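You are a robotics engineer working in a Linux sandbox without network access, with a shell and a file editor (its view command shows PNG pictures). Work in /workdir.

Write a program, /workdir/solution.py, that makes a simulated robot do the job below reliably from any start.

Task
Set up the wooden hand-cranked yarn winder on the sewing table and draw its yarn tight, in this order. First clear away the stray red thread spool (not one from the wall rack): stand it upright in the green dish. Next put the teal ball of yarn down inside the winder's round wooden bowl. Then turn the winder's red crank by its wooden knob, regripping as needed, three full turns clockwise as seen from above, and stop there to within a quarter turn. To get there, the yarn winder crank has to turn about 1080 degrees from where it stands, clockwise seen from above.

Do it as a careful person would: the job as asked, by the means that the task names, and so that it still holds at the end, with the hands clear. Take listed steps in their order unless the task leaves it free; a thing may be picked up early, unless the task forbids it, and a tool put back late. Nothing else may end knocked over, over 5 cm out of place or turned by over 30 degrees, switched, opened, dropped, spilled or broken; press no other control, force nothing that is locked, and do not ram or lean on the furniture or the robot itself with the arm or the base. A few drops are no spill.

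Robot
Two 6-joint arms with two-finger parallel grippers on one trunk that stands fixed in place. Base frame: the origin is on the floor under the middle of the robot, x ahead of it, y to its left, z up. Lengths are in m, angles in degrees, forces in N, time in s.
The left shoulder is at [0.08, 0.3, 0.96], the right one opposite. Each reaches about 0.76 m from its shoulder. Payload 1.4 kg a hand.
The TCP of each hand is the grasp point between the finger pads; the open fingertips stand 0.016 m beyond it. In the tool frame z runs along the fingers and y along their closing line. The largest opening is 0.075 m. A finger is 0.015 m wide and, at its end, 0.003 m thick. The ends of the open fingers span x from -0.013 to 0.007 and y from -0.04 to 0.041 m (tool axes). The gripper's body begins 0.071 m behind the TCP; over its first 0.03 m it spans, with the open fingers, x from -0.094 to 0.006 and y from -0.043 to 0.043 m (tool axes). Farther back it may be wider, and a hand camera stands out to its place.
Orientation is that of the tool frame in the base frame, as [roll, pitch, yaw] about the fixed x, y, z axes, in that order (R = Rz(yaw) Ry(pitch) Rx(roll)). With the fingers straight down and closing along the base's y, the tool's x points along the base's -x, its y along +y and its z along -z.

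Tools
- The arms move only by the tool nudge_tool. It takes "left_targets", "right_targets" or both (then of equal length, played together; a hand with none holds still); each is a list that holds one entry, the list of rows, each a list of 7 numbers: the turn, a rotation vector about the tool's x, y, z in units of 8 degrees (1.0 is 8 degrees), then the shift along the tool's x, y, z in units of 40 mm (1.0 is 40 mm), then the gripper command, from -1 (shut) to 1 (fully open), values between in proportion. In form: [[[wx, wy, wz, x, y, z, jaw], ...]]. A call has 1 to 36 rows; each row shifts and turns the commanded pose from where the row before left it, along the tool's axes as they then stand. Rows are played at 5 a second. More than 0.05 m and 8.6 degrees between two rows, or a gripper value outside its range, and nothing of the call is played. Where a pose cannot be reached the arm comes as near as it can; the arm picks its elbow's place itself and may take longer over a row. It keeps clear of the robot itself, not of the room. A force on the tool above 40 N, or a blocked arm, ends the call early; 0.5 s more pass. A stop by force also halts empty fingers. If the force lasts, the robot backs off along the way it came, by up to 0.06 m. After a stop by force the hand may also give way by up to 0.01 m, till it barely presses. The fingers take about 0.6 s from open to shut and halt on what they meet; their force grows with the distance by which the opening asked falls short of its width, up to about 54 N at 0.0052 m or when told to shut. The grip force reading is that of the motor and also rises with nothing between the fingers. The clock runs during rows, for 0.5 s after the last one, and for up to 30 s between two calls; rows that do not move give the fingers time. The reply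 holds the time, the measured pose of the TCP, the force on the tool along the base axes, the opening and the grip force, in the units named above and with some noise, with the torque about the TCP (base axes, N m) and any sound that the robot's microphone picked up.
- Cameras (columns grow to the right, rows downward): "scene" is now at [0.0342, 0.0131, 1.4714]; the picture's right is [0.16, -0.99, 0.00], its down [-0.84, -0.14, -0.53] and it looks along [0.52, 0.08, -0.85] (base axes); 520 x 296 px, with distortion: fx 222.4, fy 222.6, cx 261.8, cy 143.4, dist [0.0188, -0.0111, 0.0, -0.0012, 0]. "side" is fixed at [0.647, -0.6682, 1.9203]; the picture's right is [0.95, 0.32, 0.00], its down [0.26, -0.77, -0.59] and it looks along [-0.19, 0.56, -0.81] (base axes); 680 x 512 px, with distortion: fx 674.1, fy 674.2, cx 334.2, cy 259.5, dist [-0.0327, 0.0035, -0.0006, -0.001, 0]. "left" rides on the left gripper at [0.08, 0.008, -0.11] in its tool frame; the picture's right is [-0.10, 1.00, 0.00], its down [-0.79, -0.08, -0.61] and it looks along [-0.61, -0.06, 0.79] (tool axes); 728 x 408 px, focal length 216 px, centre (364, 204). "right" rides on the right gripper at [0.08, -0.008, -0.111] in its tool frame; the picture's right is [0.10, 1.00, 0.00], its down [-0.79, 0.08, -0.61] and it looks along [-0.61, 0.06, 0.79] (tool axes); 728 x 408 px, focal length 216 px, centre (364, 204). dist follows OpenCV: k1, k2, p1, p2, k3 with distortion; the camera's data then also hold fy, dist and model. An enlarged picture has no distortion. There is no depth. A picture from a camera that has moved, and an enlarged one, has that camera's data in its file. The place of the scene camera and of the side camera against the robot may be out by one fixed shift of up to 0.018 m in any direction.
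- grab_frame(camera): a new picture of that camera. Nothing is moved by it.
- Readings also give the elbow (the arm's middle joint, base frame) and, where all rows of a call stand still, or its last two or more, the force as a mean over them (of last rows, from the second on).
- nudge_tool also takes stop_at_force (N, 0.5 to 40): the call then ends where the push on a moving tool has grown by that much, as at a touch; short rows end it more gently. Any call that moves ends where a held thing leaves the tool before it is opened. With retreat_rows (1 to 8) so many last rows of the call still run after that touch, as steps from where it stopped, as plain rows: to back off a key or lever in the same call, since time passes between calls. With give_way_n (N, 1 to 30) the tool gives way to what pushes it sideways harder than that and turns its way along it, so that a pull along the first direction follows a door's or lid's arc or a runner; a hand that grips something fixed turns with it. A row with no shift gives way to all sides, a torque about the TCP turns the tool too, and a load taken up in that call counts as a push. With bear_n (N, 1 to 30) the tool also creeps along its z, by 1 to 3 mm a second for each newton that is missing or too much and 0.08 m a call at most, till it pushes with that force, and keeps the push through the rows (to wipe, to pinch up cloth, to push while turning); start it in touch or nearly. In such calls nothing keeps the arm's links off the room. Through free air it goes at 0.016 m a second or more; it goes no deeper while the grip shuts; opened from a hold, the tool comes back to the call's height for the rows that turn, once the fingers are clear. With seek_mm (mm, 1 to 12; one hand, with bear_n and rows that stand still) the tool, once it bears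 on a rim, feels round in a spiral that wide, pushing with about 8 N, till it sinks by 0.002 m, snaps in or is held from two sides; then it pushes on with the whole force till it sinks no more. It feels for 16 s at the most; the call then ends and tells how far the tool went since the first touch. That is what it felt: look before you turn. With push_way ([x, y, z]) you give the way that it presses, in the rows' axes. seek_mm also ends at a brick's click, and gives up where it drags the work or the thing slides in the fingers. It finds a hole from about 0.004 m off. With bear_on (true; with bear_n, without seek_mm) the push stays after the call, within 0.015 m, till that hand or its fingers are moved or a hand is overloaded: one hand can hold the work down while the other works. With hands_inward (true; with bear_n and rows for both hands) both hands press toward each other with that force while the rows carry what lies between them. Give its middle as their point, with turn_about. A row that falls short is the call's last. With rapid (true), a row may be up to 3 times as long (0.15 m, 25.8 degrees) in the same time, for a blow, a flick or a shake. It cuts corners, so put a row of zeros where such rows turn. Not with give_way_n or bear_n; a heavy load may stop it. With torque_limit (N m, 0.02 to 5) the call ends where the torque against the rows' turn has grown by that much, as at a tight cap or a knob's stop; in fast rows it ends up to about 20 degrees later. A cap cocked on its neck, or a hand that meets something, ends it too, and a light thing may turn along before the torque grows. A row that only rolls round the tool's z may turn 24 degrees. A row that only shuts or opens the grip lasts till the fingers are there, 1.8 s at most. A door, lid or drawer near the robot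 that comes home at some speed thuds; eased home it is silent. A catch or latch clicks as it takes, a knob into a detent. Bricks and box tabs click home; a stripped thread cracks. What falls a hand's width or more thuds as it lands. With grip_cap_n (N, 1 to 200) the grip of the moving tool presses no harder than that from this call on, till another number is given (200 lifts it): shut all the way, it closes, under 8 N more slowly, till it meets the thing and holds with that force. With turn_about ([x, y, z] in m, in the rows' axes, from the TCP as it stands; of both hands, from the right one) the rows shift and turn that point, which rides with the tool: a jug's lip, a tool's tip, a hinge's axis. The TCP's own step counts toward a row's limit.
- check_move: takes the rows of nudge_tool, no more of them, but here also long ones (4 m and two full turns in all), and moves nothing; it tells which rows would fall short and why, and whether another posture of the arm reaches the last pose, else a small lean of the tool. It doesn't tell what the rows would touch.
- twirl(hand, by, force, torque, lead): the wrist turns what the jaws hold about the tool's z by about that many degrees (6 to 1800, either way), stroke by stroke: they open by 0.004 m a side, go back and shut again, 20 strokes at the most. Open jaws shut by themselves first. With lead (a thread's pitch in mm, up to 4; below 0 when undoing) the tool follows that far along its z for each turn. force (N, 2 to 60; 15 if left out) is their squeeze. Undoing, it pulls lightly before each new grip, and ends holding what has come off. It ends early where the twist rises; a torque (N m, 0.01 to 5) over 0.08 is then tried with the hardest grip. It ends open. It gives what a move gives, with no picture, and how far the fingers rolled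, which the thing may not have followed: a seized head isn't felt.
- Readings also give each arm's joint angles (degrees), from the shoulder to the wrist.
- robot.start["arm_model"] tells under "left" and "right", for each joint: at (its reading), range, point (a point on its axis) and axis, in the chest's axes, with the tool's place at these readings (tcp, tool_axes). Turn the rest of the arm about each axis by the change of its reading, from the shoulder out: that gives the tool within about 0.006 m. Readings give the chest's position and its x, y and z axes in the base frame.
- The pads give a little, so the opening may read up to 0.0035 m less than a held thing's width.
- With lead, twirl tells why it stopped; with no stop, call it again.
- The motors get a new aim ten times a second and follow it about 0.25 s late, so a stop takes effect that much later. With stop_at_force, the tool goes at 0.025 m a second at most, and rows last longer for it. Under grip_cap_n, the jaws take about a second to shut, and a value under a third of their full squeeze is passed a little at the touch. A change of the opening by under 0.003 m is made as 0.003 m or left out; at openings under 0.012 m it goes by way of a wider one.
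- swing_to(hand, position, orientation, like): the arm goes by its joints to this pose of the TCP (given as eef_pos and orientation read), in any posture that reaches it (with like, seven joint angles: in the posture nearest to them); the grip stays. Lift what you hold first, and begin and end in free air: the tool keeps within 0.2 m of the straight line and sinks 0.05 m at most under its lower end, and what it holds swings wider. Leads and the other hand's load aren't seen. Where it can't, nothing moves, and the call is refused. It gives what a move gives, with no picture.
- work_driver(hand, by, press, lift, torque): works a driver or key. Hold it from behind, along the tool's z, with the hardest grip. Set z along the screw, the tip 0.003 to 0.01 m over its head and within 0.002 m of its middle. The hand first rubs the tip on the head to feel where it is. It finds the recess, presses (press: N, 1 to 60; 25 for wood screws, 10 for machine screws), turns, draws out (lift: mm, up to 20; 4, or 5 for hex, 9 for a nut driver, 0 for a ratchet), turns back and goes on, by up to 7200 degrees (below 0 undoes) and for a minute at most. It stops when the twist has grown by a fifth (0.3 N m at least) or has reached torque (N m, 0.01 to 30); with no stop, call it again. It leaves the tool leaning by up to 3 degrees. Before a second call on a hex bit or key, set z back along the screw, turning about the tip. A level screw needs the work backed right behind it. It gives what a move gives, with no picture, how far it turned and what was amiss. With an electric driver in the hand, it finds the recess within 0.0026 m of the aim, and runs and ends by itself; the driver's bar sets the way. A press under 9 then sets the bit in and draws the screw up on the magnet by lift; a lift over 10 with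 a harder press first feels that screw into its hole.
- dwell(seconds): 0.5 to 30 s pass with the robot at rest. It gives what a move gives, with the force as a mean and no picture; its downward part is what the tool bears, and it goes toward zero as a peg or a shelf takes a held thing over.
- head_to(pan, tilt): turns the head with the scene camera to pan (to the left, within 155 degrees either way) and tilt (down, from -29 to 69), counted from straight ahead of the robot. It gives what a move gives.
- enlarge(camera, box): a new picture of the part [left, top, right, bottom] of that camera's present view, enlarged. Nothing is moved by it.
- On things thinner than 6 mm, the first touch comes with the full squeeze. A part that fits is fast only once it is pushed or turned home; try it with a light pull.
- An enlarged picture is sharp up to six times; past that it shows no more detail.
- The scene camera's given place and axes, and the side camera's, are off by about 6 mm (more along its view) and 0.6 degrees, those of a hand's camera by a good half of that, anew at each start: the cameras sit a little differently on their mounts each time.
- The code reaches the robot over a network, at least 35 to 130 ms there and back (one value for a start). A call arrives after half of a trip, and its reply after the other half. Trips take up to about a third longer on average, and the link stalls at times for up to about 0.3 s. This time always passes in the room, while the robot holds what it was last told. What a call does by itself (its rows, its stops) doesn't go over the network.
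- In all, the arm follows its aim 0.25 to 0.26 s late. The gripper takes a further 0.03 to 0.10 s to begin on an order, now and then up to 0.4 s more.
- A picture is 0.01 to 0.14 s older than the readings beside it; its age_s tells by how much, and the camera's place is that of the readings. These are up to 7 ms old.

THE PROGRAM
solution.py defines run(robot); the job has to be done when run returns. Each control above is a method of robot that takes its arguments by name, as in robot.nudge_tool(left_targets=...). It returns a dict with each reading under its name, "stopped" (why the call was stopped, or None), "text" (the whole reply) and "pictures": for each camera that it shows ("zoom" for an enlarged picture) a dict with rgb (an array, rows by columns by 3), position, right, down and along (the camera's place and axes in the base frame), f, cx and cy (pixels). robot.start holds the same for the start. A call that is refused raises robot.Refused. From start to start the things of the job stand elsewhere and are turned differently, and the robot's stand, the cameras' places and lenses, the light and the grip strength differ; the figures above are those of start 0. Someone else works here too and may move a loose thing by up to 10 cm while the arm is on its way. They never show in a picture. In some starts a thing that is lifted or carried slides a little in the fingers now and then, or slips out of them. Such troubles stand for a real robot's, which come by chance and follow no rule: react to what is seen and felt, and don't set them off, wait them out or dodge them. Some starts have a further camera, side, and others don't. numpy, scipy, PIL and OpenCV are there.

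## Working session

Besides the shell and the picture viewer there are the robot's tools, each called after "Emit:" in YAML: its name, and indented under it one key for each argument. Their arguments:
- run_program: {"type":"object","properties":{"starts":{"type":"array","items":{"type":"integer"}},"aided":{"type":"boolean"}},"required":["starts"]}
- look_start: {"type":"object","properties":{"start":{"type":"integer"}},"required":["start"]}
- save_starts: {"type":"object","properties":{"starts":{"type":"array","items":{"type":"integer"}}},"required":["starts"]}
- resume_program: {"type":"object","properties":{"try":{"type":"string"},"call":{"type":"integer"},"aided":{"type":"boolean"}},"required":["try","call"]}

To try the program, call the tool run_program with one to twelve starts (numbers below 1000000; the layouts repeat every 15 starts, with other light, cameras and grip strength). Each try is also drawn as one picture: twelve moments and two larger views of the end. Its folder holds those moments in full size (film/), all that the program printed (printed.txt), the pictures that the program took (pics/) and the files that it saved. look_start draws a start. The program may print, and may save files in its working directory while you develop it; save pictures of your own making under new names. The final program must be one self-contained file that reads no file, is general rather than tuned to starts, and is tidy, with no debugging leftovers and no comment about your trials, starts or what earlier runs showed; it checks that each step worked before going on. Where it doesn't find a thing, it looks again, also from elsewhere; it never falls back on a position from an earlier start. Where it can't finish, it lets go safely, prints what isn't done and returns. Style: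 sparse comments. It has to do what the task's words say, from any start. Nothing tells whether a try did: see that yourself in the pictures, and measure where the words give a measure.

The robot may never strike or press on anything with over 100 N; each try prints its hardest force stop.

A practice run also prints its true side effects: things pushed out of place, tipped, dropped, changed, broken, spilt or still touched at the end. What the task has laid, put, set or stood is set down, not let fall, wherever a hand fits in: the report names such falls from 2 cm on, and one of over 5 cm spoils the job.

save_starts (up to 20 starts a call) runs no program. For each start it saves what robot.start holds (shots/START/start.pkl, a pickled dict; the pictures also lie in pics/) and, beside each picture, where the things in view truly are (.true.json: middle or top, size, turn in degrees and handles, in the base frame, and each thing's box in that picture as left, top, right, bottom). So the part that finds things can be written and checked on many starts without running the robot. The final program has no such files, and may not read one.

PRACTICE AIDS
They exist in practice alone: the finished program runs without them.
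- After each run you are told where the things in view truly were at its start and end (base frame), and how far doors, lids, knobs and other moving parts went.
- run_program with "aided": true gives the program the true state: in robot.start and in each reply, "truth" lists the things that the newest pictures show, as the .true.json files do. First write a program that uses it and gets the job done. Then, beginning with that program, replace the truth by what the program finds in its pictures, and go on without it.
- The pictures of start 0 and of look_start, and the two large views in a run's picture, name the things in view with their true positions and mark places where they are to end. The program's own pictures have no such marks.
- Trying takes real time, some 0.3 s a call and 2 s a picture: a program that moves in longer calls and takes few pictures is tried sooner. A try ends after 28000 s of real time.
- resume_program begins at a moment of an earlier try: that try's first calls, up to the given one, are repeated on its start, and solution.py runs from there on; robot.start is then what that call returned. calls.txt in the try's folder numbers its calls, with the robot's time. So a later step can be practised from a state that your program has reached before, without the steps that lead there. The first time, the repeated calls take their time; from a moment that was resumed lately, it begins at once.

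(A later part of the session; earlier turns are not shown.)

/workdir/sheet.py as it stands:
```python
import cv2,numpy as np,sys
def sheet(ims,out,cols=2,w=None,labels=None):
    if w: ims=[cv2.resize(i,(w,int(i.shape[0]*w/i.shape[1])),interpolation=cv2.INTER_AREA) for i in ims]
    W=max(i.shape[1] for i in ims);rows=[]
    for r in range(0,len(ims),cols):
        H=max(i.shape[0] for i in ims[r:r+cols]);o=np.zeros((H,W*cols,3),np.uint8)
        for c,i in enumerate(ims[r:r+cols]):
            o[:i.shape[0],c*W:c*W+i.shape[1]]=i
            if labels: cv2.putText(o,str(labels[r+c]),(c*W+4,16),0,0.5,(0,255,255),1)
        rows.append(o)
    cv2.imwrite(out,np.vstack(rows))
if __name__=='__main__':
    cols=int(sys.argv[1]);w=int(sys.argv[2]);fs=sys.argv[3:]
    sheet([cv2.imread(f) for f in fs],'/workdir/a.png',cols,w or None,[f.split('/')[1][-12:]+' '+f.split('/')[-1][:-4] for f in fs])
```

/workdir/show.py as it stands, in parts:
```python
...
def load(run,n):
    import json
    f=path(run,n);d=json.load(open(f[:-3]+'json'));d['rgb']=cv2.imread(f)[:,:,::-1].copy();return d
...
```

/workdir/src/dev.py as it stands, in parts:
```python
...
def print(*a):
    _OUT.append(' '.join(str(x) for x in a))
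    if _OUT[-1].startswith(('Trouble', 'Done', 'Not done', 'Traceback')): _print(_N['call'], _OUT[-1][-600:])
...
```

Emit:
run_program:
  starts: [6,7,8,9,10,11,13,14]
  aided: true

```text
start 6: the program ran to its end; ended at 274 s after 182 calls; force stops 0; side effects: none; picture: runs/010_start6/film.png
truly, at the start (base frame, m): thread spool middle [0.63, 0.04, 0.839], turned 90.0 degrees; button dish middle [0.453, 0.235, 0.795], turned -71.0 degrees; leftover yarn middle [0.425, 0.065, 0.809], turned 99.0 degrees; yarn bowl top [0.63, 0.155, 0.798], turned -90.0 degrees; yarn winder crank middle [0.625, -0.055, 0.82], turned to 90.0 degrees (shut 0.0, open 360.0); label maker print key middle [0.558, 0.366, 0.822], slid to -0.0 (shut 0.0, open 0.002); label maker word key middle [0.558, 0.4, 0.822], slid to -0.0 (shut 0.0, open 0.002); label maker power key middle [0.558, 0.434, 0.822], slid to -0.0 (shut 0.0, open 0.002); label maker middle [0.61, 0.4, 0.8], turned -90.0 degrees; tape cover middle [0.653, 0.4, 0.822], turned to -0.0 degrees (shut 0.0, open 100.0); notions drawer middle [0.442, 0.08, 0.633], slid to 0.0 (shut 0.0, open 0.368); winder spindle middle [0.612, 0.575, 0.823], turned to 0.0 degrees (shut 0.0, open 360.0); yarn winder platter middle [0.63, 0.035, 0.813], turned to 270.0 degrees (shut 0.0, open 360.0); bobbin winder start key middle [0.575, 0.634, 0.822], slid to -0.0 (shut 0.0, open 0.002); bobbin winder middle [0.6, 0.62, 0.806], turned -90.0 degrees; thread spool middle [0.737, 0.542, 0.803], turned -64.0 degrees
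truly, at the end (base frame, m): thread spool middle [0.456, 0.239, 0.807], turned 113.0 degrees; button dish middle [0.453, 0.235, 0.795], turned -71.0 degrees; leftover yarn middle [0.626, 0.154, 0.827], turned 128.0 degrees; yarn bowl top [0.63, 0.155, 0.798], turned -90.0 degrees; yarn winder crank middle [0.625, -0.055, 0.82], turned to 1169.5 degrees (shut 0.0, open 360.0); label maker power key middle [0.558, 0.434, 0.822], slid to -0.0 (shut 0.0, open 0.002); label maker word key middle [0.558, 0.4, 0.822], slid to -0.0 (shut 0.0, open 0.002); label maker print key middle [0.558, 0.366, 0.822], slid to -0.0 (shut 0.0, open 0.002); bobbin winder start key middle [0.575, 0.634, 0.822], slid to -0.0 (shut 0.0, open 0.002); winder spindle middle [0.612, 0.575, 0.823], turned to 0.0 degrees (shut 0.0, open 360.0); label maker middle [0.61, 0.4, 0.8], turned -90.0 degrees; bobbin winder middle [0.6, 0.62, 0.806], turned -90.0 degrees; tape cover middle [0.653, 0.4, 0.822], turned to -0.0 degrees (shut 0.0, open 100.0); empty bobbin middle [0.54, 0.73, 0.786], turned 90.0 degrees
truly, parts that move: yarn winder crank turns from 0 (shut) to 360 (open) degrees: 90 at the start, 90 to 1169.5 on the way, 1169.5 at the end; label maker print key slides from 0 (shut) to 2 (open) mm: -0 at the start, -0 to -0 on the way, -0 at the end; label maker word key slides from 0 (shut) to 2 (open) mm: -0 at the start, -0 to -0 on the way, -0 at the end; label maker power key slides from 0 (shut) to 2 (open) mm: -0 at the start, -0 to -0 on the way, -0 at the end; tape cover turns from 0 (shut) to 100 (open) degrees: -0 at the start, -0 to -0 on the way, -0 at the end; notions drawer slides from 0 (shut) to 368 (open) mm: 0 at the start, 0 to 0 on the way, 0 at the end; winder spindle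 turns from 0 (shut) to 360 (open) degrees: 0 at the start, 0 to 0 on the way, 0 at the end; yarn winder platter turns from 0 (shut) to 360 (open) degrees: 270 at the start, 269.9 to 3508.6 on the way, 3508.5 at the end
182 Done.

start 7: the program ran to its end; ended at 279 s after 183 calls; force stops 0; side effects: none; picture: runs/010_start7/film.png
truly, at the start (base frame, m): thread spool middle [0.63, -0.01, 0.839], turned 90.0 degrees; button dish middle [0.451, 0.187, 0.795], turned -125.0 degrees; leftover yarn middle [0.459, -0.065, 0.809], turned -141.0 degrees; yarn bowl top [0.63, 0.105, 0.798], turned -90.0 degrees; yarn winder crank middle [0.625, -0.105, 0.82], turned to 90.0 degrees (shut 0.0, open 360.0); label maker print key middle [0.558, 0.316, 0.822], slid to -0.0 (shut 0.0, open 0.002); label maker word key middle [0.558, 0.35, 0.822], slid to -0.0 (shut 0.0, open 0.002); label maker power key middle [0.558, 0.384, 0.822], slid to -0.0 (shut 0.0, open 0.002); label maker middle [0.61, 0.35, 0.8], turned -90.0 degrees; tape cover middle [0.653, 0.35, 0.822], turned to -0.0 degrees (shut 0.0, open 100.0); winder spindle middle [0.612, 0.525, 0.823], turned to 0.0 degrees (shut 0.0, open 360.0); bobbin winder start key middle [0.575, 0.584, 0.822], slid to -0.0 (shut 0.0, open 0.002); bobbin winder middle [0.6, 0.57, 0.806], turned -90.0 degrees; notions drawer middle [0.442, 0.03, 0.633], slid to 0.0 (shut 0.0, open 0.368); yarn winder platter middle [0.63, -0.015, 0.813], turned to 270.0 degrees (shut 0.0, open 360.0); thread spool middle [0.737, 0.492, 0.803], turned -64.0 degrees
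truly, at the end (base frame, m): thread spool middle [0.453, 0.19, 0.807], turned 97.0 degrees; button dish middle [0.451, 0.187, 0.795], turned -126.0 degrees; leftover yarn middle [0.627, 0.106, 0.827], turned -103.0 degrees; yarn bowl top [0.63, 0.105, 0.798], turned -90.0 degrees; yarn winder crank middle [0.625, -0.105, 0.82], turned to 1171.4 degrees (shut 0.0, open 360.0); label maker power key middle [0.558, 0.384, 0.822], slid to -0.0 (shut 0.0, open 0.002); label maker word key middle [0.558, 0.35, 0.822], slid to -0.0 (shut 0.0, open 0.002); bobbin winder start key middle [0.575, 0.584, 0.822], slid to -0.0 (shut 0.0, open 0.002); label maker print key middle [0.558, 0.316, 0.822], slid to -0.0 (shut 0.0, open 0.002); winder spindle middle [0.612, 0.525, 0.823], turned to 0.0 degrees (shut 0.0, open 360.0); bobbin winder middle [0.6, 0.57, 0.806], turned -90.0 degrees; empty bobbin middle [0.54, 0.68, 0.786], turned 90.0 degrees; label maker middle [0.61, 0.35, 0.8], turned -90.0 degrees; empty bobbin middle [0.546, 0.715, 0.786], turned 90.0 degrees; tape cover middle [0.653, 0.35, 0.822], turned to -0.0 degrees (shut 0.0, open 100.0); empty bobbin middle [0.552, 0.75, 0.786], turned 90.0 degrees
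truly, parts that move: yarn winder crank turns from 0 (shut) to 360 (open) degrees: 90 at the start, 90 to 1171.4 on the way, 1171.4 at the end; label maker print key slides from 0 (shut) to 2 (open) mm: -0 at the start, -0 to -0 on the way, -0 at the end; label maker word key slides from 0 (shut) to 2 (open) mm: -0 at the start, -0 to -0 on the way, -0 at the end; label maker power key slides from 0 (shut) to 2 (open) mm: -0 at the start, -0 to -0 on the way, -0 at the end; tape cover turns from 0 (shut) to 100 (open) degrees: -0 at the start, -0 to -0 on the way, -0 at the end; winder spindle turns from 0 (shut) to 360 (open) degrees: 0 at the start, 0 to 0 on the way, 0 at the end; bobbin winder start key slides from 0 (shut) to 2 (open) mm: -0 at the start, -0 to -0 on the way, -0 at the end; notions drawer slides from 0 (shut) to 368 (open) mm: 0 at the start, 0 to 0 on the way, 0 at the end
183 Done.

start 8: the program ran to its end; ended at 305 s after 195 calls; force stops 0; side effects: none; picture: runs/010_start8/film.png
truly, at the start (base frame, m): thread spool middle [0.63, -0.01, 0.839], turned 90.0 degrees; button dish middle [0.351, 0.209, 0.795], turned 82.0 degrees; leftover yarn middle [0.353, 0.051, 0.809], turned 42.0 degrees; yarn bowl top [0.63, 0.105, 0.798], turned -90.0 degrees; yarn winder crank middle [0.625, -0.105, 0.82], turned to 90.0 degrees (shut 0.0, open 360.0); label maker print key middle [0.558, 0.316, 0.822], slid to -0.0 (shut 0.0, open 0.002); label maker word key middle [0.558, 0.35, 0.822], slid to -0.0 (shut 0.0, open 0.002); label maker power key middle [0.558, 0.384, 0.822], slid to -0.0 (shut 0.0, open 0.002); label maker middle [0.61, 0.35, 0.8], turned -90.0 degrees; tape cover middle [0.653, 0.35, 0.822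], turned to -0.0 degrees (shut 0.0, open 100.0); winder spindle middle [0.612, 0.525, 0.823], turned to 0.0 degrees (shut 0.0, open 360.0); bobbin winder start key middle [0.575, 0.584, 0.822], slid to -0.0 (shut 0.0, open 0.002); bobbin winder middle [0.6, 0.57, 0.806], turned -90.0 degrees; notions drawer middle [0.442, 0.03, 0.633], slid to 0.0 (shut 0.0, open 0.368); yarn winder platter middle [0.63, -0.015, 0.813], turned to 270.0 degrees (shut 0.0, open 360.0); thread spool middle [0.737, 0.492, 0.803], turned -64.0 degrees
truly, at the end (base frame, m): thread spool middle [0.353, 0.211, 0.807], turned 110.0 degrees; button dish middle [0.351, 0.209, 0.795], turned 82.0 degrees; leftover yarn middle [0.625, 0.106, 0.827], turned 73.0 degrees; yarn bowl top [0.63, 0.105, 0.798], turned -90.0 degrees; yarn winder crank middle [0.625, -0.105, 0.82], turned to 1174.7 degrees (shut 0.0, open 360.0); label maker power key middle [0.558, 0.384, 0.822], slid to -0.0 (shut 0.0, open 0.002); label maker word key middle [0.558, 0.35, 0.822], slid to -0.0 (shut 0.0, open 0.002); bobbin winder start key middle [0.575, 0.584, 0.822], slid to -0.0 (shut 0.0, open 0.002); label maker print key middle [0.558, 0.316, 0.822], slid to -0.0 (shut 0.0, open 0.002); winder spindle middle [0.612, 0.525, 0.823], turned to 0.0 degrees (shut 0.0, open 360.0); bobbin winder middle [0.6, 0.57, 0.806], turned -90.0 degrees; empty bobbin middle [0.54, 0.68, 0.786], turned 90.0 degrees; label maker middle [0.61, 0.35, 0.8], turned -90.0 degrees; empty bobbin middle [0.546, 0.715, 0.786], turned 90.0 degrees; tape cover middle [0.653, 0.35, 0.822], turned to -0.0 degrees (shut 0.0, open 100.0); empty bobbin middle [0.552, 0.75, 0.786], turned 90.0 degrees
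truly, parts that move: yarn winder crank turns from 0 (shut) to 360 (open) degrees: 90 at the start, 90 to 1174.7 on the way, 1174.7 at the end; label maker print key slides from 0 (shut) to 2 (open) mm: -0 at the start, -0 to -0 on the way, -0 at the end; label maker word key slides from 0 (shut) to 2 (open) mm: -0 at the start, -0 to -0 on the way, -0 at the end; label maker power key slides from 0 (shut) to 2 (open) mm: -0 at the start, -0 to -0 on the way, -0 at the end; tape cover turns from 0 (shut) to 100 (open) degrees: -0 at the start, -0 to -0 on the way, -0 at the end; winder spindle turns from 0 (shut) to 360 (open) degrees: 0 at the start, 0 to 0 on the way, 0 at the end; bobbin winder start key slides from 0 (shut) to 2 (open) mm: -0 at the start, -0 to -0 on the way, -0 at the end; notions drawer slides from 0 (shut) to 368 (open) mm: 0 at the start, 0 to 0 on the way, 0 at the end
50 Trouble: the ball is not where it was
195 Done.

start 9: the program ran to its end; ended at 304 s after 200 calls; force stops 0; side effects: none; picture: runs/010_start9/film.png
truly, at the start (base frame, m): thread spool middle [0.63, 0.04, 0.839], turned 90.0 degrees; button dish middle [0.292, 0.246, 0.795], turned 160.0 degrees; leftover yarn middle [0.472, 0.039, 0.809], turned 116.0 degrees; yarn bowl top [0.63, 0.155, 0.798], turned -90.0 degrees; yarn winder crank middle [0.625, -0.055, 0.82], turned to 90.0 degrees (shut 0.0, open 360.0); label maker print key middle [0.558, 0.366, 0.822], slid to -0.0 (shut 0.0, open 0.002); label maker word key middle [0.558, 0.4, 0.822], slid to -0.0 (shut 0.0, open 0.002); label maker power key middle [0.558, 0.434, 0.822], slid to -0.0 (shut 0.0, open 0.002); label maker middle [0.61, 0.4, 0.8], turned -90.0 degrees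; tape cover middle [0.653, 0.4, 0.822], turned to -0.0 degrees (shut 0.0, open 100.0); notions drawer middle [0.442, 0.08, 0.633], slid to 0.0 (shut 0.0, open 0.368); winder spindle middle [0.612, 0.575, 0.823], turned to 0.0 degrees (shut 0.0, open 360.0); yarn winder platter middle [0.63, 0.035, 0.813], turned to 270.0 degrees (shut 0.0, open 360.0); bobbin winder start key middle [0.575, 0.634, 0.822], slid to -0.0 (shut 0.0, open 0.002); bobbin winder middle [0.6, 0.62, 0.806], turned -90.0 degrees; thread spool middle [0.737, 0.542, 0.803], turned -64.0 degrees
truly, at the end (base frame, m): thread spool middle [0.292, 0.244, 0.807], turned 105.0 degrees; button dish middle [0.292, 0.246, 0.795], turned 160.0 degrees; leftover yarn middle [0.626, 0.155, 0.827], turned 116.0 degrees; yarn bowl top [0.63, 0.155, 0.798], turned -90.0 degrees; yarn winder crank middle [0.625, -0.055, 0.82], turned to 1171.8 degrees (shut 0.0, open 360.0); label maker power key middle [0.558, 0.434, 0.822], slid to -0.0 (shut 0.0, open 0.002); label maker word key middle [0.558, 0.4, 0.822], slid to -0.0 (shut 0.0, open 0.002); label maker print key middle [0.558, 0.366, 0.822], slid to -0.0 (shut 0.0, open 0.002); bobbin winder start key middle [0.575, 0.634, 0.822], slid to -0.0 (shut 0.0, open 0.002); winder spindle middle [0.612, 0.575, 0.823], turned to 0.0 degrees (shut 0.0, open 360.0); label maker middle [0.61, 0.4, 0.8], turned -90.0 degrees; bobbin winder middle [0.6, 0.62, 0.806], turned -90.0 degrees; tape cover middle [0.653, 0.4, 0.822], turned to -0.0 degrees (shut 0.0, open 100.0); empty bobbin middle [0.54, 0.73, 0.786], turned 90.0 degrees; empty bobbin middle [0.546, 0.765, 0.786], turned 90.0 degrees
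truly, parts that move: yarn winder crank turns from 0 (shut) to 360 (open) degrees: 90 at the start, 90 to 1171.8 on the way, 1171.8 at the end; label maker print key slides from 0 (shut) to 2 (open) mm: -0 at the start, -0 to -0 on the way, -0 at the end; label maker word key slides from 0 (shut) to 2 (open) mm: -0 at the start, -0 to -0 on the way, -0 at the end; label maker power key slides from 0 (shut) to 2 (open) mm: -0 at the start, -0 to -0 on the way, -0 at the end; tape cover turns from 0 (shut) to 100 (open) degrees: -0 at the start, -0 to -0 on the way, -0 at the end; notions drawer slides from 0 (shut) to 368 (open) mm: 0 at the start, 0 to 0 on the way, 0 at the end; winder spindle turns from 0 (shut) to 360 (open) degrees: 0 at the start, 0 to 0 on the way, 0 at the end; yarn winder platter turns from 0 (shut) to 360 (open) degrees: 270 at the start, 270 to 3515.3 on the way, 3515.3 at the end
51 Trouble: the ball is not where it was
200 Done.

start 10: the program ran to its end; ended at 279 s after 184 calls; force stops 0; side effects: none; picture: runs/010_start10/film.png
truly, at the start (base frame, m): thread spool middle [0.63, -0.01, 0.839], turned 90.0 degrees; button dish middle [0.375, 0.198, 0.795], turned -58.0 degrees; leftover yarn middle [0.39, -0.066, 0.809], turned -171.0 degrees; yarn bowl top [0.63, 0.105, 0.798], turned -90.0 degrees; yarn winder crank middle [0.625, -0.105, 0.82], turned to 90.0 degrees (shut 0.0, open 360.0); label maker print key middle [0.558, 0.316, 0.822], slid to -0.0 (shut 0.0, open 0.002); label maker word key middle [0.558, 0.35, 0.822], slid to -0.0 (shut 0.0, open 0.002); label maker power key middle [0.558, 0.384, 0.822], slid to -0.0 (shut 0.0, open 0.002); label maker middle [0.61, 0.35, 0.8],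 turned -90.0 degrees; tape cover middle [0.653, 0.35, 0.822], turned to -0.0 degrees (shut 0.0, open 100.0); winder spindle middle [0.612, 0.525, 0.823], turned to 0.0 degrees (shut 0.0, open 360.0); bobbin winder start key middle [0.575, 0.584, 0.822], slid to -0.0 (shut 0.0, open 0.002); bobbin winder middle [0.6, 0.57, 0.806], turned -90.0 degrees; notions drawer middle [0.442, 0.03, 0.633], slid to 0.0 (shut 0.0, open 0.368); yarn winder platter middle [0.63, -0.015, 0.813], turned to 270.0 degrees (shut 0.0, open 360.0); thread spool middle [0.737, 0.492, 0.803], turned -64.0 degrees
truly, at the end (base frame, m): thread spool middle [0.377, 0.199, 0.807], turned 121.0 degrees; button dish middle [0.375, 0.198, 0.795], turned -58.0 degrees; leftover yarn middle [0.627, 0.106, 0.827], turned -136.0 degrees; yarn bowl top [0.63, 0.105, 0.798], turned -90.0 degrees; yarn winder crank middle [0.625, -0.105, 0.82], turned to 1167.6 degrees (shut 0.0, open 360.0); label maker power key middle [0.558, 0.384, 0.822], slid to -0.0 (shut 0.0, open 0.002); label maker word key middle [0.558, 0.35, 0.822], slid to -0.0 (shut 0.0, open 0.002); bobbin winder start key middle [0.575, 0.584, 0.822], slid to -0.0 (shut 0.0, open 0.002); label maker print key middle [0.558, 0.316, 0.822], slid to -0.0 (shut 0.0, open 0.002); winder spindle middle [0.612, 0.525, 0.823], turned to 0.0 degrees (shut 0.0, open 360.0); bobbin winder middle [0.6, 0.57, 0.806], turned -90.0 degrees; empty bobbin middle [0.54, 0.68, 0.786], turned 90.0 degrees; label maker middle [0.61, 0.35, 0.8], turned -90.0 degrees; empty bobbin middle [0.546, 0.715, 0.786], turned 90.0 degrees; tape cover middle [0.653, 0.35, 0.822], turned to -0.0 degrees (shut 0.0, open 100.0); empty bobbin middle [0.552, 0.75, 0.786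], turned 90.0 degrees
truly, parts that move: yarn winder crank turns from 0 (shut) to 360 (open) degrees: 90 at the start, 90 to 1167.6 on the way, 1167.6 at the end; label maker print key slides from 0 (shut) to 2 (open) mm: -0 at the start, -0 to -0 on the way, -0 at the end; label maker word key slides from 0 (shut) to 2 (open) mm: -0 at the start, -0 to -0 on the way, -0 at the end; label maker power key slides from 0 (shut) to 2 (open) mm: -0 at the start, -0 to -0 on the way, -0 at the end; tape cover turns from 0 (shut) to 100 (open) degrees: -0 at the start, -0 to -0 on the way, -0 at the end; winder spindle turns from 0 (shut) to 360 (open) degrees: 0 at the start, 0 to 0 on the way, 0 at the end; bobbin winder start key slides from 0 (shut) to 2 (open) mm: -0 at the start, -0 to -0 on the way, -0 at the end; notions drawer slides from 0 (shut) to 368 (open) mm: 0 at the start, 0 to 0 on the way, 0 at the end
184 Done.

start 11: the program ran to its end; ended at 285 s after 186 calls; force stops 0; side effects: none; picture: runs/010_start11/film.png
truly, at the start (base frame, m): thread spool middle [0.63, 0.04, 0.839], turned 90.0 degrees; button dish middle [0.34, 0.256, 0.795], turned -37.0 degrees; leftover yarn middle [0.343, 0.028, 0.809], turned -127.0 degrees; yarn bowl top [0.63, 0.155, 0.798], turned -90.0 degrees; yarn winder crank middle [0.625, -0.055, 0.82], turned to 90.0 degrees (shut 0.0, open 360.0); label maker print key middle [0.558, 0.366, 0.822], slid to -0.0 (shut 0.0, open 0.002); label maker word key middle [0.558, 0.4, 0.822], slid to -0.0 (shut 0.0, open 0.002); label maker power key middle [0.558, 0.434, 0.822], slid to -0.0 (shut 0.0, open 0.002); label maker middle [0.61, 0.4, 0.8], turned -90.0 degrees; tape cover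 middle [0.653, 0.4, 0.822], turned to -0.0 degrees (shut 0.0, open 100.0); notions drawer middle [0.442, 0.08, 0.633], slid to 0.0 (shut 0.0, open 0.368); winder spindle middle [0.612, 0.575, 0.823], turned to 0.0 degrees (shut 0.0, open 360.0); yarn winder platter middle [0.63, 0.035, 0.813], turned to 270.0 degrees (shut 0.0, open 360.0); bobbin winder start key middle [0.575, 0.634, 0.822], slid to -0.0 (shut 0.0, open 0.002); bobbin winder middle [0.6, 0.62, 0.806], turned -90.0 degrees; thread spool middle [0.737, 0.542, 0.803], turned -64.0 degrees
truly, at the end (base frame, m): thread spool middle [0.338, 0.252, 0.807], turned 125.0 degrees; button dish middle [0.34, 0.256, 0.795], turned -37.0 degrees; leftover yarn middle [0.627, 0.156, 0.827], turned -100.0 degrees; yarn bowl top [0.63, 0.155, 0.798], turned -90.0 degrees; yarn winder crank middle [0.625, -0.055, 0.82], turned to 1173.6 degrees (shut 0.0, open 360.0); label maker power key middle [0.558, 0.434, 0.822], slid to -0.0 (shut 0.0, open 0.002); label maker word key middle [0.558, 0.4, 0.822], slid to -0.0 (shut 0.0, open 0.002); label maker print key middle [0.558, 0.366, 0.822], slid to -0.0 (shut 0.0, open 0.002); bobbin winder start key middle [0.575, 0.634, 0.822], slid to -0.0 (shut 0.0, open 0.002); winder spindle middle [0.612, 0.575, 0.823], turned to 0.0 degrees (shut 0.0, open 360.0); label maker middle [0.61, 0.4, 0.8], turned -90.0 degrees; bobbin winder middle [0.6, 0.62, 0.806], turned -90.0 degrees; tape cover middle [0.653, 0.4, 0.822], turned to -0.0 degrees (shut 0.0, open 100.0); empty bobbin middle [0.54, 0.73, 0.786], turned 90.0 degrees; empty bobbin middle [0.546, 0.765, 0.786], turned 90.0 degrees; empty bobbin middle [0.552, 0.8, 0.786], turned 90.0 degrees
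truly, parts that move: yarn winder crank turns from 0 (shut) to 360 (open) degrees: 90 at the start, 89.9 to 1173.6 on the way, 1173.6 at the end; label maker print key slides from 0 (shut) to 2 (open) mm: -0 at the start, -0 to -0 on the way, -0 at the end; label maker word key slides from 0 (shut) to 2 (open) mm: -0 at the start, -0 to -0 on the way, -0 at the end; label maker power key slides from 0 (shut) to 2 (open) mm: -0 at the start, -0 to -0 on the way, -0 at the end; tape cover turns from 0 (shut) to 100 (open) degrees: -0 at the start, -0 to -0 on the way, -0 at the end; notions drawer slides from 0 (shut) to 368 (open) mm: 0 at the start, 0 to 0 on the way, 0 at the end; winder spindle turns from 0 (shut) to 360 (open) degrees: 0 at the start, 0 to 0 on the way, 0 at the end; yarn winder platter turns from 0 (shut) to 360 (open) degrees: 270 at the start, 269.7 to 3520.7 on the way, 3520.7 at the end
186 Done.

start 13: the program ran to its end; ended at 273 s after 182 calls; force stops 0; side effects: none; picture: runs/010_start13/film.png
truly, at the start (base frame, m): thread spool middle [0.63, -0.01, 0.839], turned 90.0 degrees; button dish middle [0.328, 0.263, 0.795], turned -90.0 degrees; leftover yarn middle [0.417, -0.048, 0.809], turned 19.0 degrees; yarn bowl top [0.63, 0.105, 0.798], turned -90.0 degrees; yarn winder crank middle [0.625, -0.105, 0.82], turned to 90.0 degrees (shut 0.0, open 360.0); label maker print key middle [0.558, 0.316, 0.822], slid to -0.0 (shut 0.0, open 0.002); label maker word key middle [0.558, 0.35, 0.822], slid to -0.0 (shut 0.0, open 0.002); label maker middle [0.61, 0.35, 0.8], turned -90.0 degrees; tape cover middle [0.653, 0.35, 0.822], turned to -0.0 degrees (shut 0.0, open 100.0); winder spindle middle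 [0.612, 0.525, 0.823], turned to 0.0 degrees (shut 0.0, open 360.0); bobbin winder start key middle [0.575, 0.584, 0.822], slid to -0.0 (shut 0.0, open 0.002); bobbin winder middle [0.6, 0.57, 0.806], turned -90.0 degrees; notions drawer middle [0.442, 0.03, 0.633], slid to 0.0 (shut 0.0, open 0.368); yarn winder platter middle [0.63, -0.015, 0.813], turned to 270.0 degrees (shut 0.0, open 360.0); thread spool middle [0.737, 0.492, 0.803], turned -64.0 degrees; empty bobbin middle [0.54, 0.68, 0.786], turned 90.0 degrees
truly, at the end (base frame, m): thread spool middle [0.329, 0.265, 0.807], turned 130.0 degrees; button dish middle [0.328, 0.263, 0.795], turned -90.0 degrees; leftover yarn middle [0.628, 0.104, 0.827], turned 49.0 degrees; yarn bowl top [0.63, 0.105, 0.798], turned -90.0 degrees; yarn winder crank middle [0.625, -0.105, 0.82], turned to 1168.5 degrees (shut 0.0, open 360.0); label maker power key middle [0.558, 0.384, 0.822], slid to -0.0 (shut 0.0, open 0.002); label maker word key middle [0.558, 0.35, 0.822], slid to -0.0 (shut 0.0, open 0.002); bobbin winder start key middle [0.575, 0.584, 0.822], slid to -0.0 (shut 0.0, open 0.002); label maker print key middle [0.558, 0.316, 0.822], slid to -0.0 (shut 0.0, open 0.002); winder spindle middle [0.612, 0.525, 0.823], turned to 0.0 degrees (shut 0.0, open 360.0); bobbin winder middle [0.6, 0.57, 0.806], turned -90.0 degrees; empty bobbin middle [0.54, 0.68, 0.786], turned 90.0 degrees; label maker middle [0.61, 0.35, 0.8], turned -90.0 degrees; empty bobbin middle [0.546, 0.715, 0.786], turned 90.0 degrees; tape cover middle [0.653, 0.35, 0.822], turned to -0.0 degrees (shut 0.0, open 100.0); sewing machine stitch dial middle [0.637, 0.75, 0.98], turned to 0.0 degrees (shut 0.0, open 160.0)
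truly, parts that move: yarn winder crank turns from 0 (shut) to 360 (open) degrees: 90 at the start, 89.8 to 1168.5 on the way, 1168.5 at the end; label maker print key slides from 0 (shut) to 2 (open) mm: -0 at the start, -0 to -0 on the way, -0 at the end; label maker word key slides from 0 (shut) to 2 (open) mm: -0 at the start, -0 to -0 on the way, -0 at the end; tape cover turns from 0 (shut) to 100 (open) degrees: -0 at the start, -0 to -0 on the way, -0 at the end; winder spindle turns from 0 (shut) to 360 (open) degrees: 0 at the start, 0 to 0 on the way, 0 at the end; bobbin winder start key slides from 0 (shut) to 2 (open) mm: -0 at the start, -0 to -0 on the way, -0 at the end; notions drawer slides from 0 (shut) to 368 (open) mm: 0 at the start, 0 to 0 on the way, 0 at the end; yarn winder platter turns from 0 (shut) to 360 (open) degrees: 270 at the start, 269.5 to 3505.4 on the way, 3505.4 at the end
182 Done.

start 14: the program ran to its end; ended at 289 s after 199 calls; force stops 0; side effects: none; picture: runs/010_start14/film.png
truly, at the start (base frame, m): thread spool middle [0.68, -0.06, 0.839], turned 90.0 degrees; button dish middle [0.335, 0.152, 0.795], turned -122.0 degrees; leftover yarn middle [0.473, 0.109, 0.809], turned -88.0 degrees; yarn bowl top [0.68, 0.055, 0.798], turned -90.0 degrees; yarn winder crank middle [0.675, -0.155, 0.82], turned to 90.0 degrees (shut 0.0, open 360.0); label maker word key middle [0.608, 0.3, 0.822], slid to -0.0 (shut 0.0, open 0.002); label maker print key middle [0.608, 0.266, 0.822], slid to -0.0 (shut 0.0, open 0.002); label maker power key middle [0.608, 0.334, 0.822], slid to -0.0 (shut 0.0, open 0.002); label maker middle [0.66, 0.3, 0.8], turned -90.0 degrees; tape cover middle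 [0.703, 0.3, 0.822], turned to -0.0 degrees (shut 0.0, open 100.0); winder spindle middle [0.662, 0.475, 0.823], turned to 0.0 degrees (shut 0.0, open 360.0); bobbin winder start key middle [0.625, 0.534, 0.822], slid to -0.0 (shut 0.0, open 0.002); bobbin winder middle [0.65, 0.52, 0.806], turned -90.0 degrees; yarn winder platter middle [0.68, -0.065, 0.813], turned to 270.0 degrees (shut 0.0, open 360.0); notions drawer middle [0.492, -0.02, 0.633], slid to 0.0 (shut 0.0, open 0.368); empty bobbin middle [0.59, 0.63, 0.786], turned 90.0 degrees
truly, at the end (base frame, m): thread spool middle [0.338, 0.157, 0.807], turned 129.0 degrees; button dish middle [0.335, 0.152, 0.795], turned -122.0 degrees; leftover yarn middle [0.686, 0.053, 0.827], turned -50.0 degrees; yarn bowl top [0.68, 0.055, 0.798], turned -90.0 degrees; yarn winder crank middle [0.675, -0.154, 0.82], turned to 1181.4 degrees (shut 0.0, open 360.0); bobbin winder start key middle [0.625, 0.534, 0.822], slid to -0.0 (shut 0.0, open 0.002); label maker power key middle [0.608, 0.334, 0.822], slid to -0.0 (shut 0.0, open 0.002); empty bobbin middle [0.59, 0.63, 0.786], turned 90.0 degrees; label maker word key middle [0.608, 0.3, 0.822], slid to -0.0 (shut 0.0, open 0.002); bobbin winder middle [0.65, 0.52, 0.806], turned -90.0 degrees; winder spindle middle [0.662, 0.475, 0.823], turned to 0.0 degrees (shut 0.0, open 360.0); empty bobbin middle [0.596, 0.665, 0.786], turned 90.0 degrees; label maker print key middle [0.608, 0.266, 0.822], slid to -0.0 (shut 0.0, open 0.002); empty bobbin middle [0.602, 0.7, 0.786], turned 90.0 degrees; label maker middle [0.66, 0.3, 0.8], turned -90.0 degrees; sewing machine stitch dial middle [0.687, 0.7, 0.98], turned to 0.0 degrees (shut 0.0, open 160.0)
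truly, parts that move: yarn winder crank turns from 0 (shut) to 360 (open) degrees: 90 at the start, 90 to 1181.4 on the way, 1181.4 at the end; label maker word key slides from 0 (shut) to 2 (open) mm: -0 at the start, -0 to -0 on the way, -0 at the end; label maker print key slides from 0 (shut) to 2 (open) mm: -0 at the start, -0 to -0 on the way, -0 at the end; label maker power key slides from 0 (shut) to 2 (open) mm: -0 at the start, -0 to -0 on the way, -0 at the end; tape cover turns from 0 (shut) to 100 (open) degrees: -0 at the start, -0 to -0 on the way, -0 at the end; winder spindle turns from 0 (shut) to 360 (open) degrees: 0 at the start, 0 to 0 on the way, 0 at the end; bobbin winder start key slides from 0 (shut) to 2 (open) mm: -0 at the start, -0 to -0 on the way, -0 at the end; yarn winder platter turns from 0 (shut) to 360 (open) degrees: 270 at the start, 270 to 3544.2 on the way, 3544.2 at the end
199 Done.
```

```bash
cd /workdir; cat > t_sum.py <<'E'
import sys,glob,pickle,numpy as np,re
np.set_printoptions(precision=0,suppress=True,linewidth=220)
for run in sorted(sum((glob.glob('runs/'+a) for a in sys.argv[1:]),[]),key=lambda r:(r[:8],int(r.split('start')[1]))):
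    L=pickle.load(open(run+'/log.pkl','rb'));o={}
    for l in L:
        if not l['keep']: o.setdefault(l['shape'],[]).append(l)
    s=run[5:]+' '
    for k in('fingers','spool','dish','ball','bowl','crank'): s+=f"{k[:2]}:"+','.join(f"{l['support']*100:.0f}" for l in o.get(k,[]))+' '
    kn=[l['support'] for l in o.get('knob',[])]
    if kn: s+=f"kn:{min(kn):.2f}/{np.median(kn):.2f}/{len(kn)}"
    print(s)
    for k in('spool','ball'):
        print('     held',k,[np.round((l['centre']-l['guess'])*1000).astype(int).tolist()+[round(np.degrees(np.arccos(min(1,l['axis']@l['gaxis']))))] for l in o.get(k,[]) if l['lean'] in(0,4)])
    h={}
    for l in L:
        if l['keep']: h.setdefault((l['shape'],l['pic']),[]).append(l['support'])
    print('     head',' '.join(f"{k[0][:2]}{max(v)*100:.0f}" for k,v in h.items()))
E
python3 t_sum.py '010_*'; grep -h -A9 "Trouble" runs/010_start8/out.txt runs/010_start9/out.txt | grep "ball s" | cut -c1-150
```

```text
010_start6 fi:62,63 sp:100,100,100,100,97,95,93 di:100,94,91 ba:100,100,100,97,91,75,94 bo:81,81,54 cr:92 kn:0.58/0.77/15
     held spool [[0, 1, 1, 3], [-1, 0, 0, 1], [1, 0, 0, 0]]
     held ball [[10, -8, -4, 0], [3, 0, 1, 0], [-6, 0, 0, 0]]
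     head cr100 bo84 di100 ba86 sp86 cr100 di100 ba88 sp92 cr100 di100 ba95 sp92 cr100 di100 ba94 sp93
010_start7 fi:65,64 sp:100,100,100,100,97,96,99 di:94,78,67 ba:100,100,98,100,97,88,91 bo:86,80,65 cr:91 kn:0.64/0.70/15
     held spool [[-2, 1, 1, 0], [0, 0, 0, 0], [0, 0, 0, 0]]
     held ball [[4, -8, -3, 0], [-1, 1, 0, 0], [-1, 0, -2, 0]]
     head cr100 bo88 di100 ba97 sp35 sp92 cr98 di100 ba97 sp92 cr98 di100 ba92 sp92 cr100 di100 ba91 sp92
010_start8 fi:63,61 sp:99,100,100,100,42,100,100 di:91,94,83 ba:12,75,83,84,88,86,80,83 bo:80,84,62 cr:91 kn:0.64/0.72/15
     held spool [[-2, 1, -15, 1], [1, 0, -3, 4], [0, 0, 0, 0]]
     held ball [[9, -12, -2, 0], [0, 0, -1, 0], [0, 0, 0, 0]]
     head cr100 bo86 di75 ba94 sp34 sp78 cr100 di78 ba94 sp93 cr100 di75 ba0 ba95 sp92 cr100 di80 ba89 sp92 cr100 di81 ba83 sp93
010_start9 fi:62,65 sp:100,100,99,99,97,96,93 di:100,92,78 ba:11,100,98,100,97,95,77,84 bo:85,84,54 cr:94 kn:0.61/0.76/15
     held spool [[2, 1, 3, 2], [0, -2, -2, 0], [0, 1, 1, 0]]
     held ball [[9, -4, -2, 0], [-1, 0, 0, 0], [0, 0, 1, 0]]
     head cr100 bo84 di100 ba94 sp75 cr100 di100 ba94 sp75 cr100 di100 ba0 ba92 sp71 cr100 di100 ba86 sp73 cr100 di100 ba80 sp66 sp56 sp53 sp71
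010_start10 fi:62,62 sp:99,100,100,100,99,97,97 di:89,91,81 ba:100,100,100,100,98,94,97 bo:86,78,51 cr:92 kn:0.62/0.70/15
     held spool [[1, -2, 2, 4], [0, 0, 0, 0], [0, 1, 0, 0]]
     held ball [[5, -7, -4, 0], [-3, 2, 0, 0], [0, -1, -1, 0]]
     head cr100 bo88 di100 ba92 sp35 sp95 cr100 di100 ba91 sp90 cr100 di100 ba91 sp88 cr100 di100 ba89 sp93
010_start11 fi:64,56 sp:100,100,100,100,100,95,97 di:91,88,80 ba:100,100,100,100,94,75,86 bo:75,84,47 cr:94 kn:0.60/0.68/16
     held spool [[0, 1, 3, 3], [1, 0, -1, 0], [0, 0, 1, 0]]
     held ball [[6, -6, -3, 0], [1, 0, 1, 0], [-1, 1, 0, 0]]
     head cr100 bo84 di100 ba95 sp80 cr100 di100 ba95 sp87 cr100 di100 ba100 sp82 cr100 di100 ba98 sp83
010_start13 fi:64,62 sp:99,100,100,100,100,97,97 di:100,91,81 ba:88,84,89,86,94,81,89 bo:74,80,50 cr:92 kn:0.68/0.75/15
     held spool [[0, -1, 0, 1], [0, 0, 0, 0], [0, 0, -1, 0]]
     held ball [[8, -7, -3, 0], [-3, 0, 0, 0], [3, 0, 0, 0]]
     head cr100 bo87 di100 ba77 sp32 sp92 cr100 di100 ba78 sp85 cr100 di100 ba97 sp87 cr100 di100 ba97 sp87
010_start14 fi:64,63 sp:97,100,100,100,95,96,95 di:100,92,81 ba:92,91,88,89,95,86,92 bo:71,79,59 cr:92 kn:0.65/0.81/18
     held spool [[-1, 0, 2, 0], [0, 0, -4, 2], [0, 0, 0, 0]]
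     held ball [[6, -10, -2, 0], [-4, 3, -1, 0], [1, 0, 0, 0]]
     head cr100 bo86 di100 ba100 sp33 sp74 cr100 di100 ba100 sp89 cr100 di100 ba100 sp88 cr100 di100 ba100 sp86
  fit#30 ball s=0.00 c=[0.3641 0.0478 0.8085] d=[0. 0. 0.] ax=[0. 0. 1.] [([0.312, -0.036, 0.809], 0)]
  fit#31 ball s=0.95 c=[ 0.3223 -0.0403  0.8085] d=[0.2 0.3 0. ] ax=[-0.  0.  1.] [([0.312, -0.036, 0.809], 0)]
  fit#29 ball s=0.00 c=[0.488  0.0363 0.8085] d=[-0.  0.  0.] ax=[0. 0. 1.] [([0.415, 0.093, 0.809], 0)]
  fit#30 ball s=0.92 c=[0.4293 0.0914 0.8085] d=[-0.1  1.1  0. ] ax=[-0.  0.  1.] [([0.415, 0.093, 0.809], 0)]
```

```bash
cd /workdir && sed -n '/PLAN/,/PLAN/p' runs/010_start8/out.txt | sed -n 14,40p | cut -c1-170; grep "spool s" runs/010_start9/out.txt | tail -12 | cut -c1-150; python3 show.py 4 470 010_start8 13-19 010_start9 7 $(grep "spool s" runs/010_start9/out.txt | tail -12 | sed 's/.*fit#\([0-9]*\).*/\1/' | uniq | tail -4)
```

```text
24 t=26.7 r n=4 at=[ 0.629  -0.01    0.8425] off=[ 0.7 -0.7  6. ] az=26 ti=50 rot=0.5 gap=0.0306 F=[-3.3, -1.3, 0.9] 
25 t=28.1 r n=4 at=[ 0.629  -0.01    0.8425] off=[ 0.7 -0.7  6. ] az=26 ti=50 rot=0.5 gap=0.0306 F=[-2.4, -1.7, 0.9] 
26 t=29.7 r n=4 at=[ 0.6262 -0.0122  0.8656] off=[ -2.1  -2.9 -15.9] az=26 ti=50 rot=1.4 gap=0.0315 F=[1.5, 1.4, -3.7] 
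  fit#14 spool s=0.42 c=[ 0.626  -0.0116  0.8465] d=[ -1.6   0.5 -14.9] ax=[0.07 0.04 1.  ] [([0.627, -0.012, 0.842], 2)]
28 t=34.0 r n=17 at=[0.3457 0.1955 0.87  ] off=[-0.2  0.3 -7. ] az=44 ti=45 rot=1.1 gap=0.0302 F=[4.2, 7.1, 1.0] 
  fit#15 dish s=0.91 c=[0.356  0.207  0.7842] d=[-4.2 -2.1  0.2] ax=[0.   0.02 1.  ] [([0.351, 0.209, 0.795], 0)]
  fit#16 spool s=1.00 c=[0.3447 0.1946 0.8476] d=[ 0.5 -0.3 -3.3] ax=[0.06 0.07 1.  ] [([0.342, 0.198, 0.844], 6)]
31 t=35.4 r n=2 at=[0.3563 0.2113 0.8786] off=[-1.   2.3  5.7] az=44 ti=45 rot=0.5 gap=0.0302 F=[-5.1, -7.1, -0.9] 
32 t=36.4 r n=2 at=[0.359  0.2086 0.8704] off=[ 0.9  1.6 10.1] az=44 ti=45 rot=0.6 gap=0.0302 F=[-0.3, 0.0, 1.4] 
33 t=37.3 r n=1 at=[0.3582 0.2086 0.8641] off=[2.1 0.9 8.3] az=44 ti=45 rot=0.4 gap=0.0302 F=[0.3, 1.1, 1.4] 
  fit#17 dish s=0.94 c=[0.3562 0.2068 0.7841] d=[ 0.1 -0.3 -0. ] ax=[0.   0.02 1.  ] [([0.351, 0.209, 0.795], 0)]
  fit#18 spool s=1.00 c=[0.3576 0.2083 0.8418] d=[0.  0.1 0.1] ax=[0.05 0.04 1.  ] [([0.355, 0.212, 0.839], 5)]
36 t=38.9 r n=3 at=[0.356  0.208  0.8376] off=[1.1 0.5 7.8] az=44 ti=45 rot=0.4 gap=0.0302 F=[-2.1, -3.4, 2.0] 
  fit#19 dish s=0.83 c=[0.3554 0.2079 0.7842] d=[-0.8  1.1  0.1] ax=[0.   0.02 1.  ] [([0.351, 0.209, 0.795], 0)]
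38 t=39.9 r n=1 at=[0.3567 0.2077 0.8336] off=[1.8 0.2 7.8] az=44 ti=45 rot=0.4 gap=0.0302 F=[0.2, 0.3, 1.9] 
39 t=40.7 r n=1 at=[0.3576 0.2094 0.8331] off=[ 2.7  1.9 11.3] az=44 ti=45 rot=0.7 gap=0.0302 F=[-0.4, -1.8, 1.3] 
40 t=42.3 r n=4 at=[0.3574 0.2087 0.8304] off=[2.5 1.2 8.6] az=44 ti=45 rot=0.6 gap=0.0553 F=[-0.9, -0.7, 2.3] 
41 t=44.6 r n=8 at=[0.3146 0.1676 0.8771] off=[ 2.6  2.2 -4.8] az=44 ti=45 rot=0.4 gap=0.0553 F=[1.8, 6.0, -0.9] 
42 t=52.3 r n=30 at=[ 0.316  -0.4778  0.9576] off=[ 6.1  2.2 -2.4] az=0 ti=10 rot=0.2 gap=0.075 F=[2.3, -0.6, 0.1] 
  fit#21 crank s=1.00 c=[ 0.6487 -0.1119  0.82  ] d=[-0.1 -0.   0. ] ax=[-0.  0.  1.] [([0.625, -0.105, 0.82], 90.0)]
  crank 180
  fit#22 dish s=0.78 c=[0.3605 0.209  0.784 ] d=[ 0.3 -0.2  0. ] ax=[-0. -0.  1.] [([0.351, 0.209, 0.795], 0)]
  fit#23 ball s=0.94 c=[0.364  0.0478 0.8085] d=[-0.3  0.2  0. ] ax=[-0.  0.  1.] [([0.353, 0.051, 0.809], 0)]
  fit#24 spool s=0.93 c=[0.3643 0.2135 0.807 ] d=[4.1 4.3 0. ] ax=[0. 0. 1.] [([0.353, 0.211, 0.807], 0)]
PLAN left Pose(point=array([0.364 , 0.0478, 0.8135]), azimuth=np.float64(-39.66700342802856), tilt=40)
PLAN left Pose(point=array([ 0.3223, -0.0403,  0.8135]), azimuth=np.float64(-52.37239397218776), tilt=40)
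58 t=70.5 l n=22 at=[0.283  0.0179 0.8997] off=[3.9 2.2 1.9] az=-52 ti=40 rot=0.7 gap=0.075 F=[1.9, -0.4, 0.9] 
  fit#13 spool s=0.97 c=[0.6269 0.0393 0.8674] d=[1.8 1.2 3.4] ax=[-0.01 -0.05  1.  ] [([0.627, 0.039, 0.864], 2)]
  fit#15 spool s=0.96 c=[0.2909 0.2271 0.8801] d=[-0.3 -1.6 -1.5] ax=[0.07 0.09 0.99] [([0.289, 0.23, 0.872], 11)]
  fit#17 spool s=0.93 c=[0.2961 0.2487 0.8485] d=[0.3 0.6 0.5] ax=[0.07 0.09 0.99] [([0.296, 0.25, 0.84], 11)]
  fit#23 spool s=0.75 c=[0.3027 0.2442 0.807 ] d=[ 1.1 -1.1  0. ] ax=[0. 0. 1.] [([0.292, 0.244, 0.807], 0)]
  fit#31 spool s=0.71 c=[0.3028 0.2444 0.807 ] d=[0.1 0.1 0. ] ax=[0. 0. 1.] [([0.292, 0.244, 0.807], 0)]
  fit#46 spool s=0.73 c=[0.3029 0.2444 0.807 ] d=[0.2 0.1 0. ] ax=[0. 0. 1.] [([0.292, 0.244, 0.807], 0)]
  fit#67 spool s=0.66 c=[0.3029 0.2445 0.807 ] d=[0.1 0.1 0. ] ax=[0. 0. 1.] [([0.292, 0.244, 0.807], 0)]
  fit#68 spool s=0.20 c=[ 0.6222 -0.0198  0.843 ] d=[-6.6 -0.1 -0. ] ax=[-0.  0.  1.] [([0.292, 0.244, 0.807], 0)]
  fit#68 spool s=0.56 c=[ 0.6535 -0.0021  0.8355] d=[17.7 17.9  0. ] ax=[-0.23  0.95  0.21] [([0.292, 0.244, 0.807], 0)]
  fit#69 spool s=0.22 c=[ 0.6568 -0.0965  0.843 ] d=[24.4 -3.9  0. ] ax=[0. 0. 1.] [([0.292, 0.244, 0.807], 0)]
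  fit#69 spool s=0.53 c=[ 0.6265 -0.0859  0.8355] d=[-13.    7.9  -0. ] ax=[-0.03  0.99  0.15] [([0.292, 0.244, 0.807], 0)]
  fit#70 spool s=0.71 c=[0.3028 0.2441 0.807 ] d=[10.2  7.   0. ] ax=[0. 0. 1.] [([0.292, 0.244, 0.807], 0)]
```

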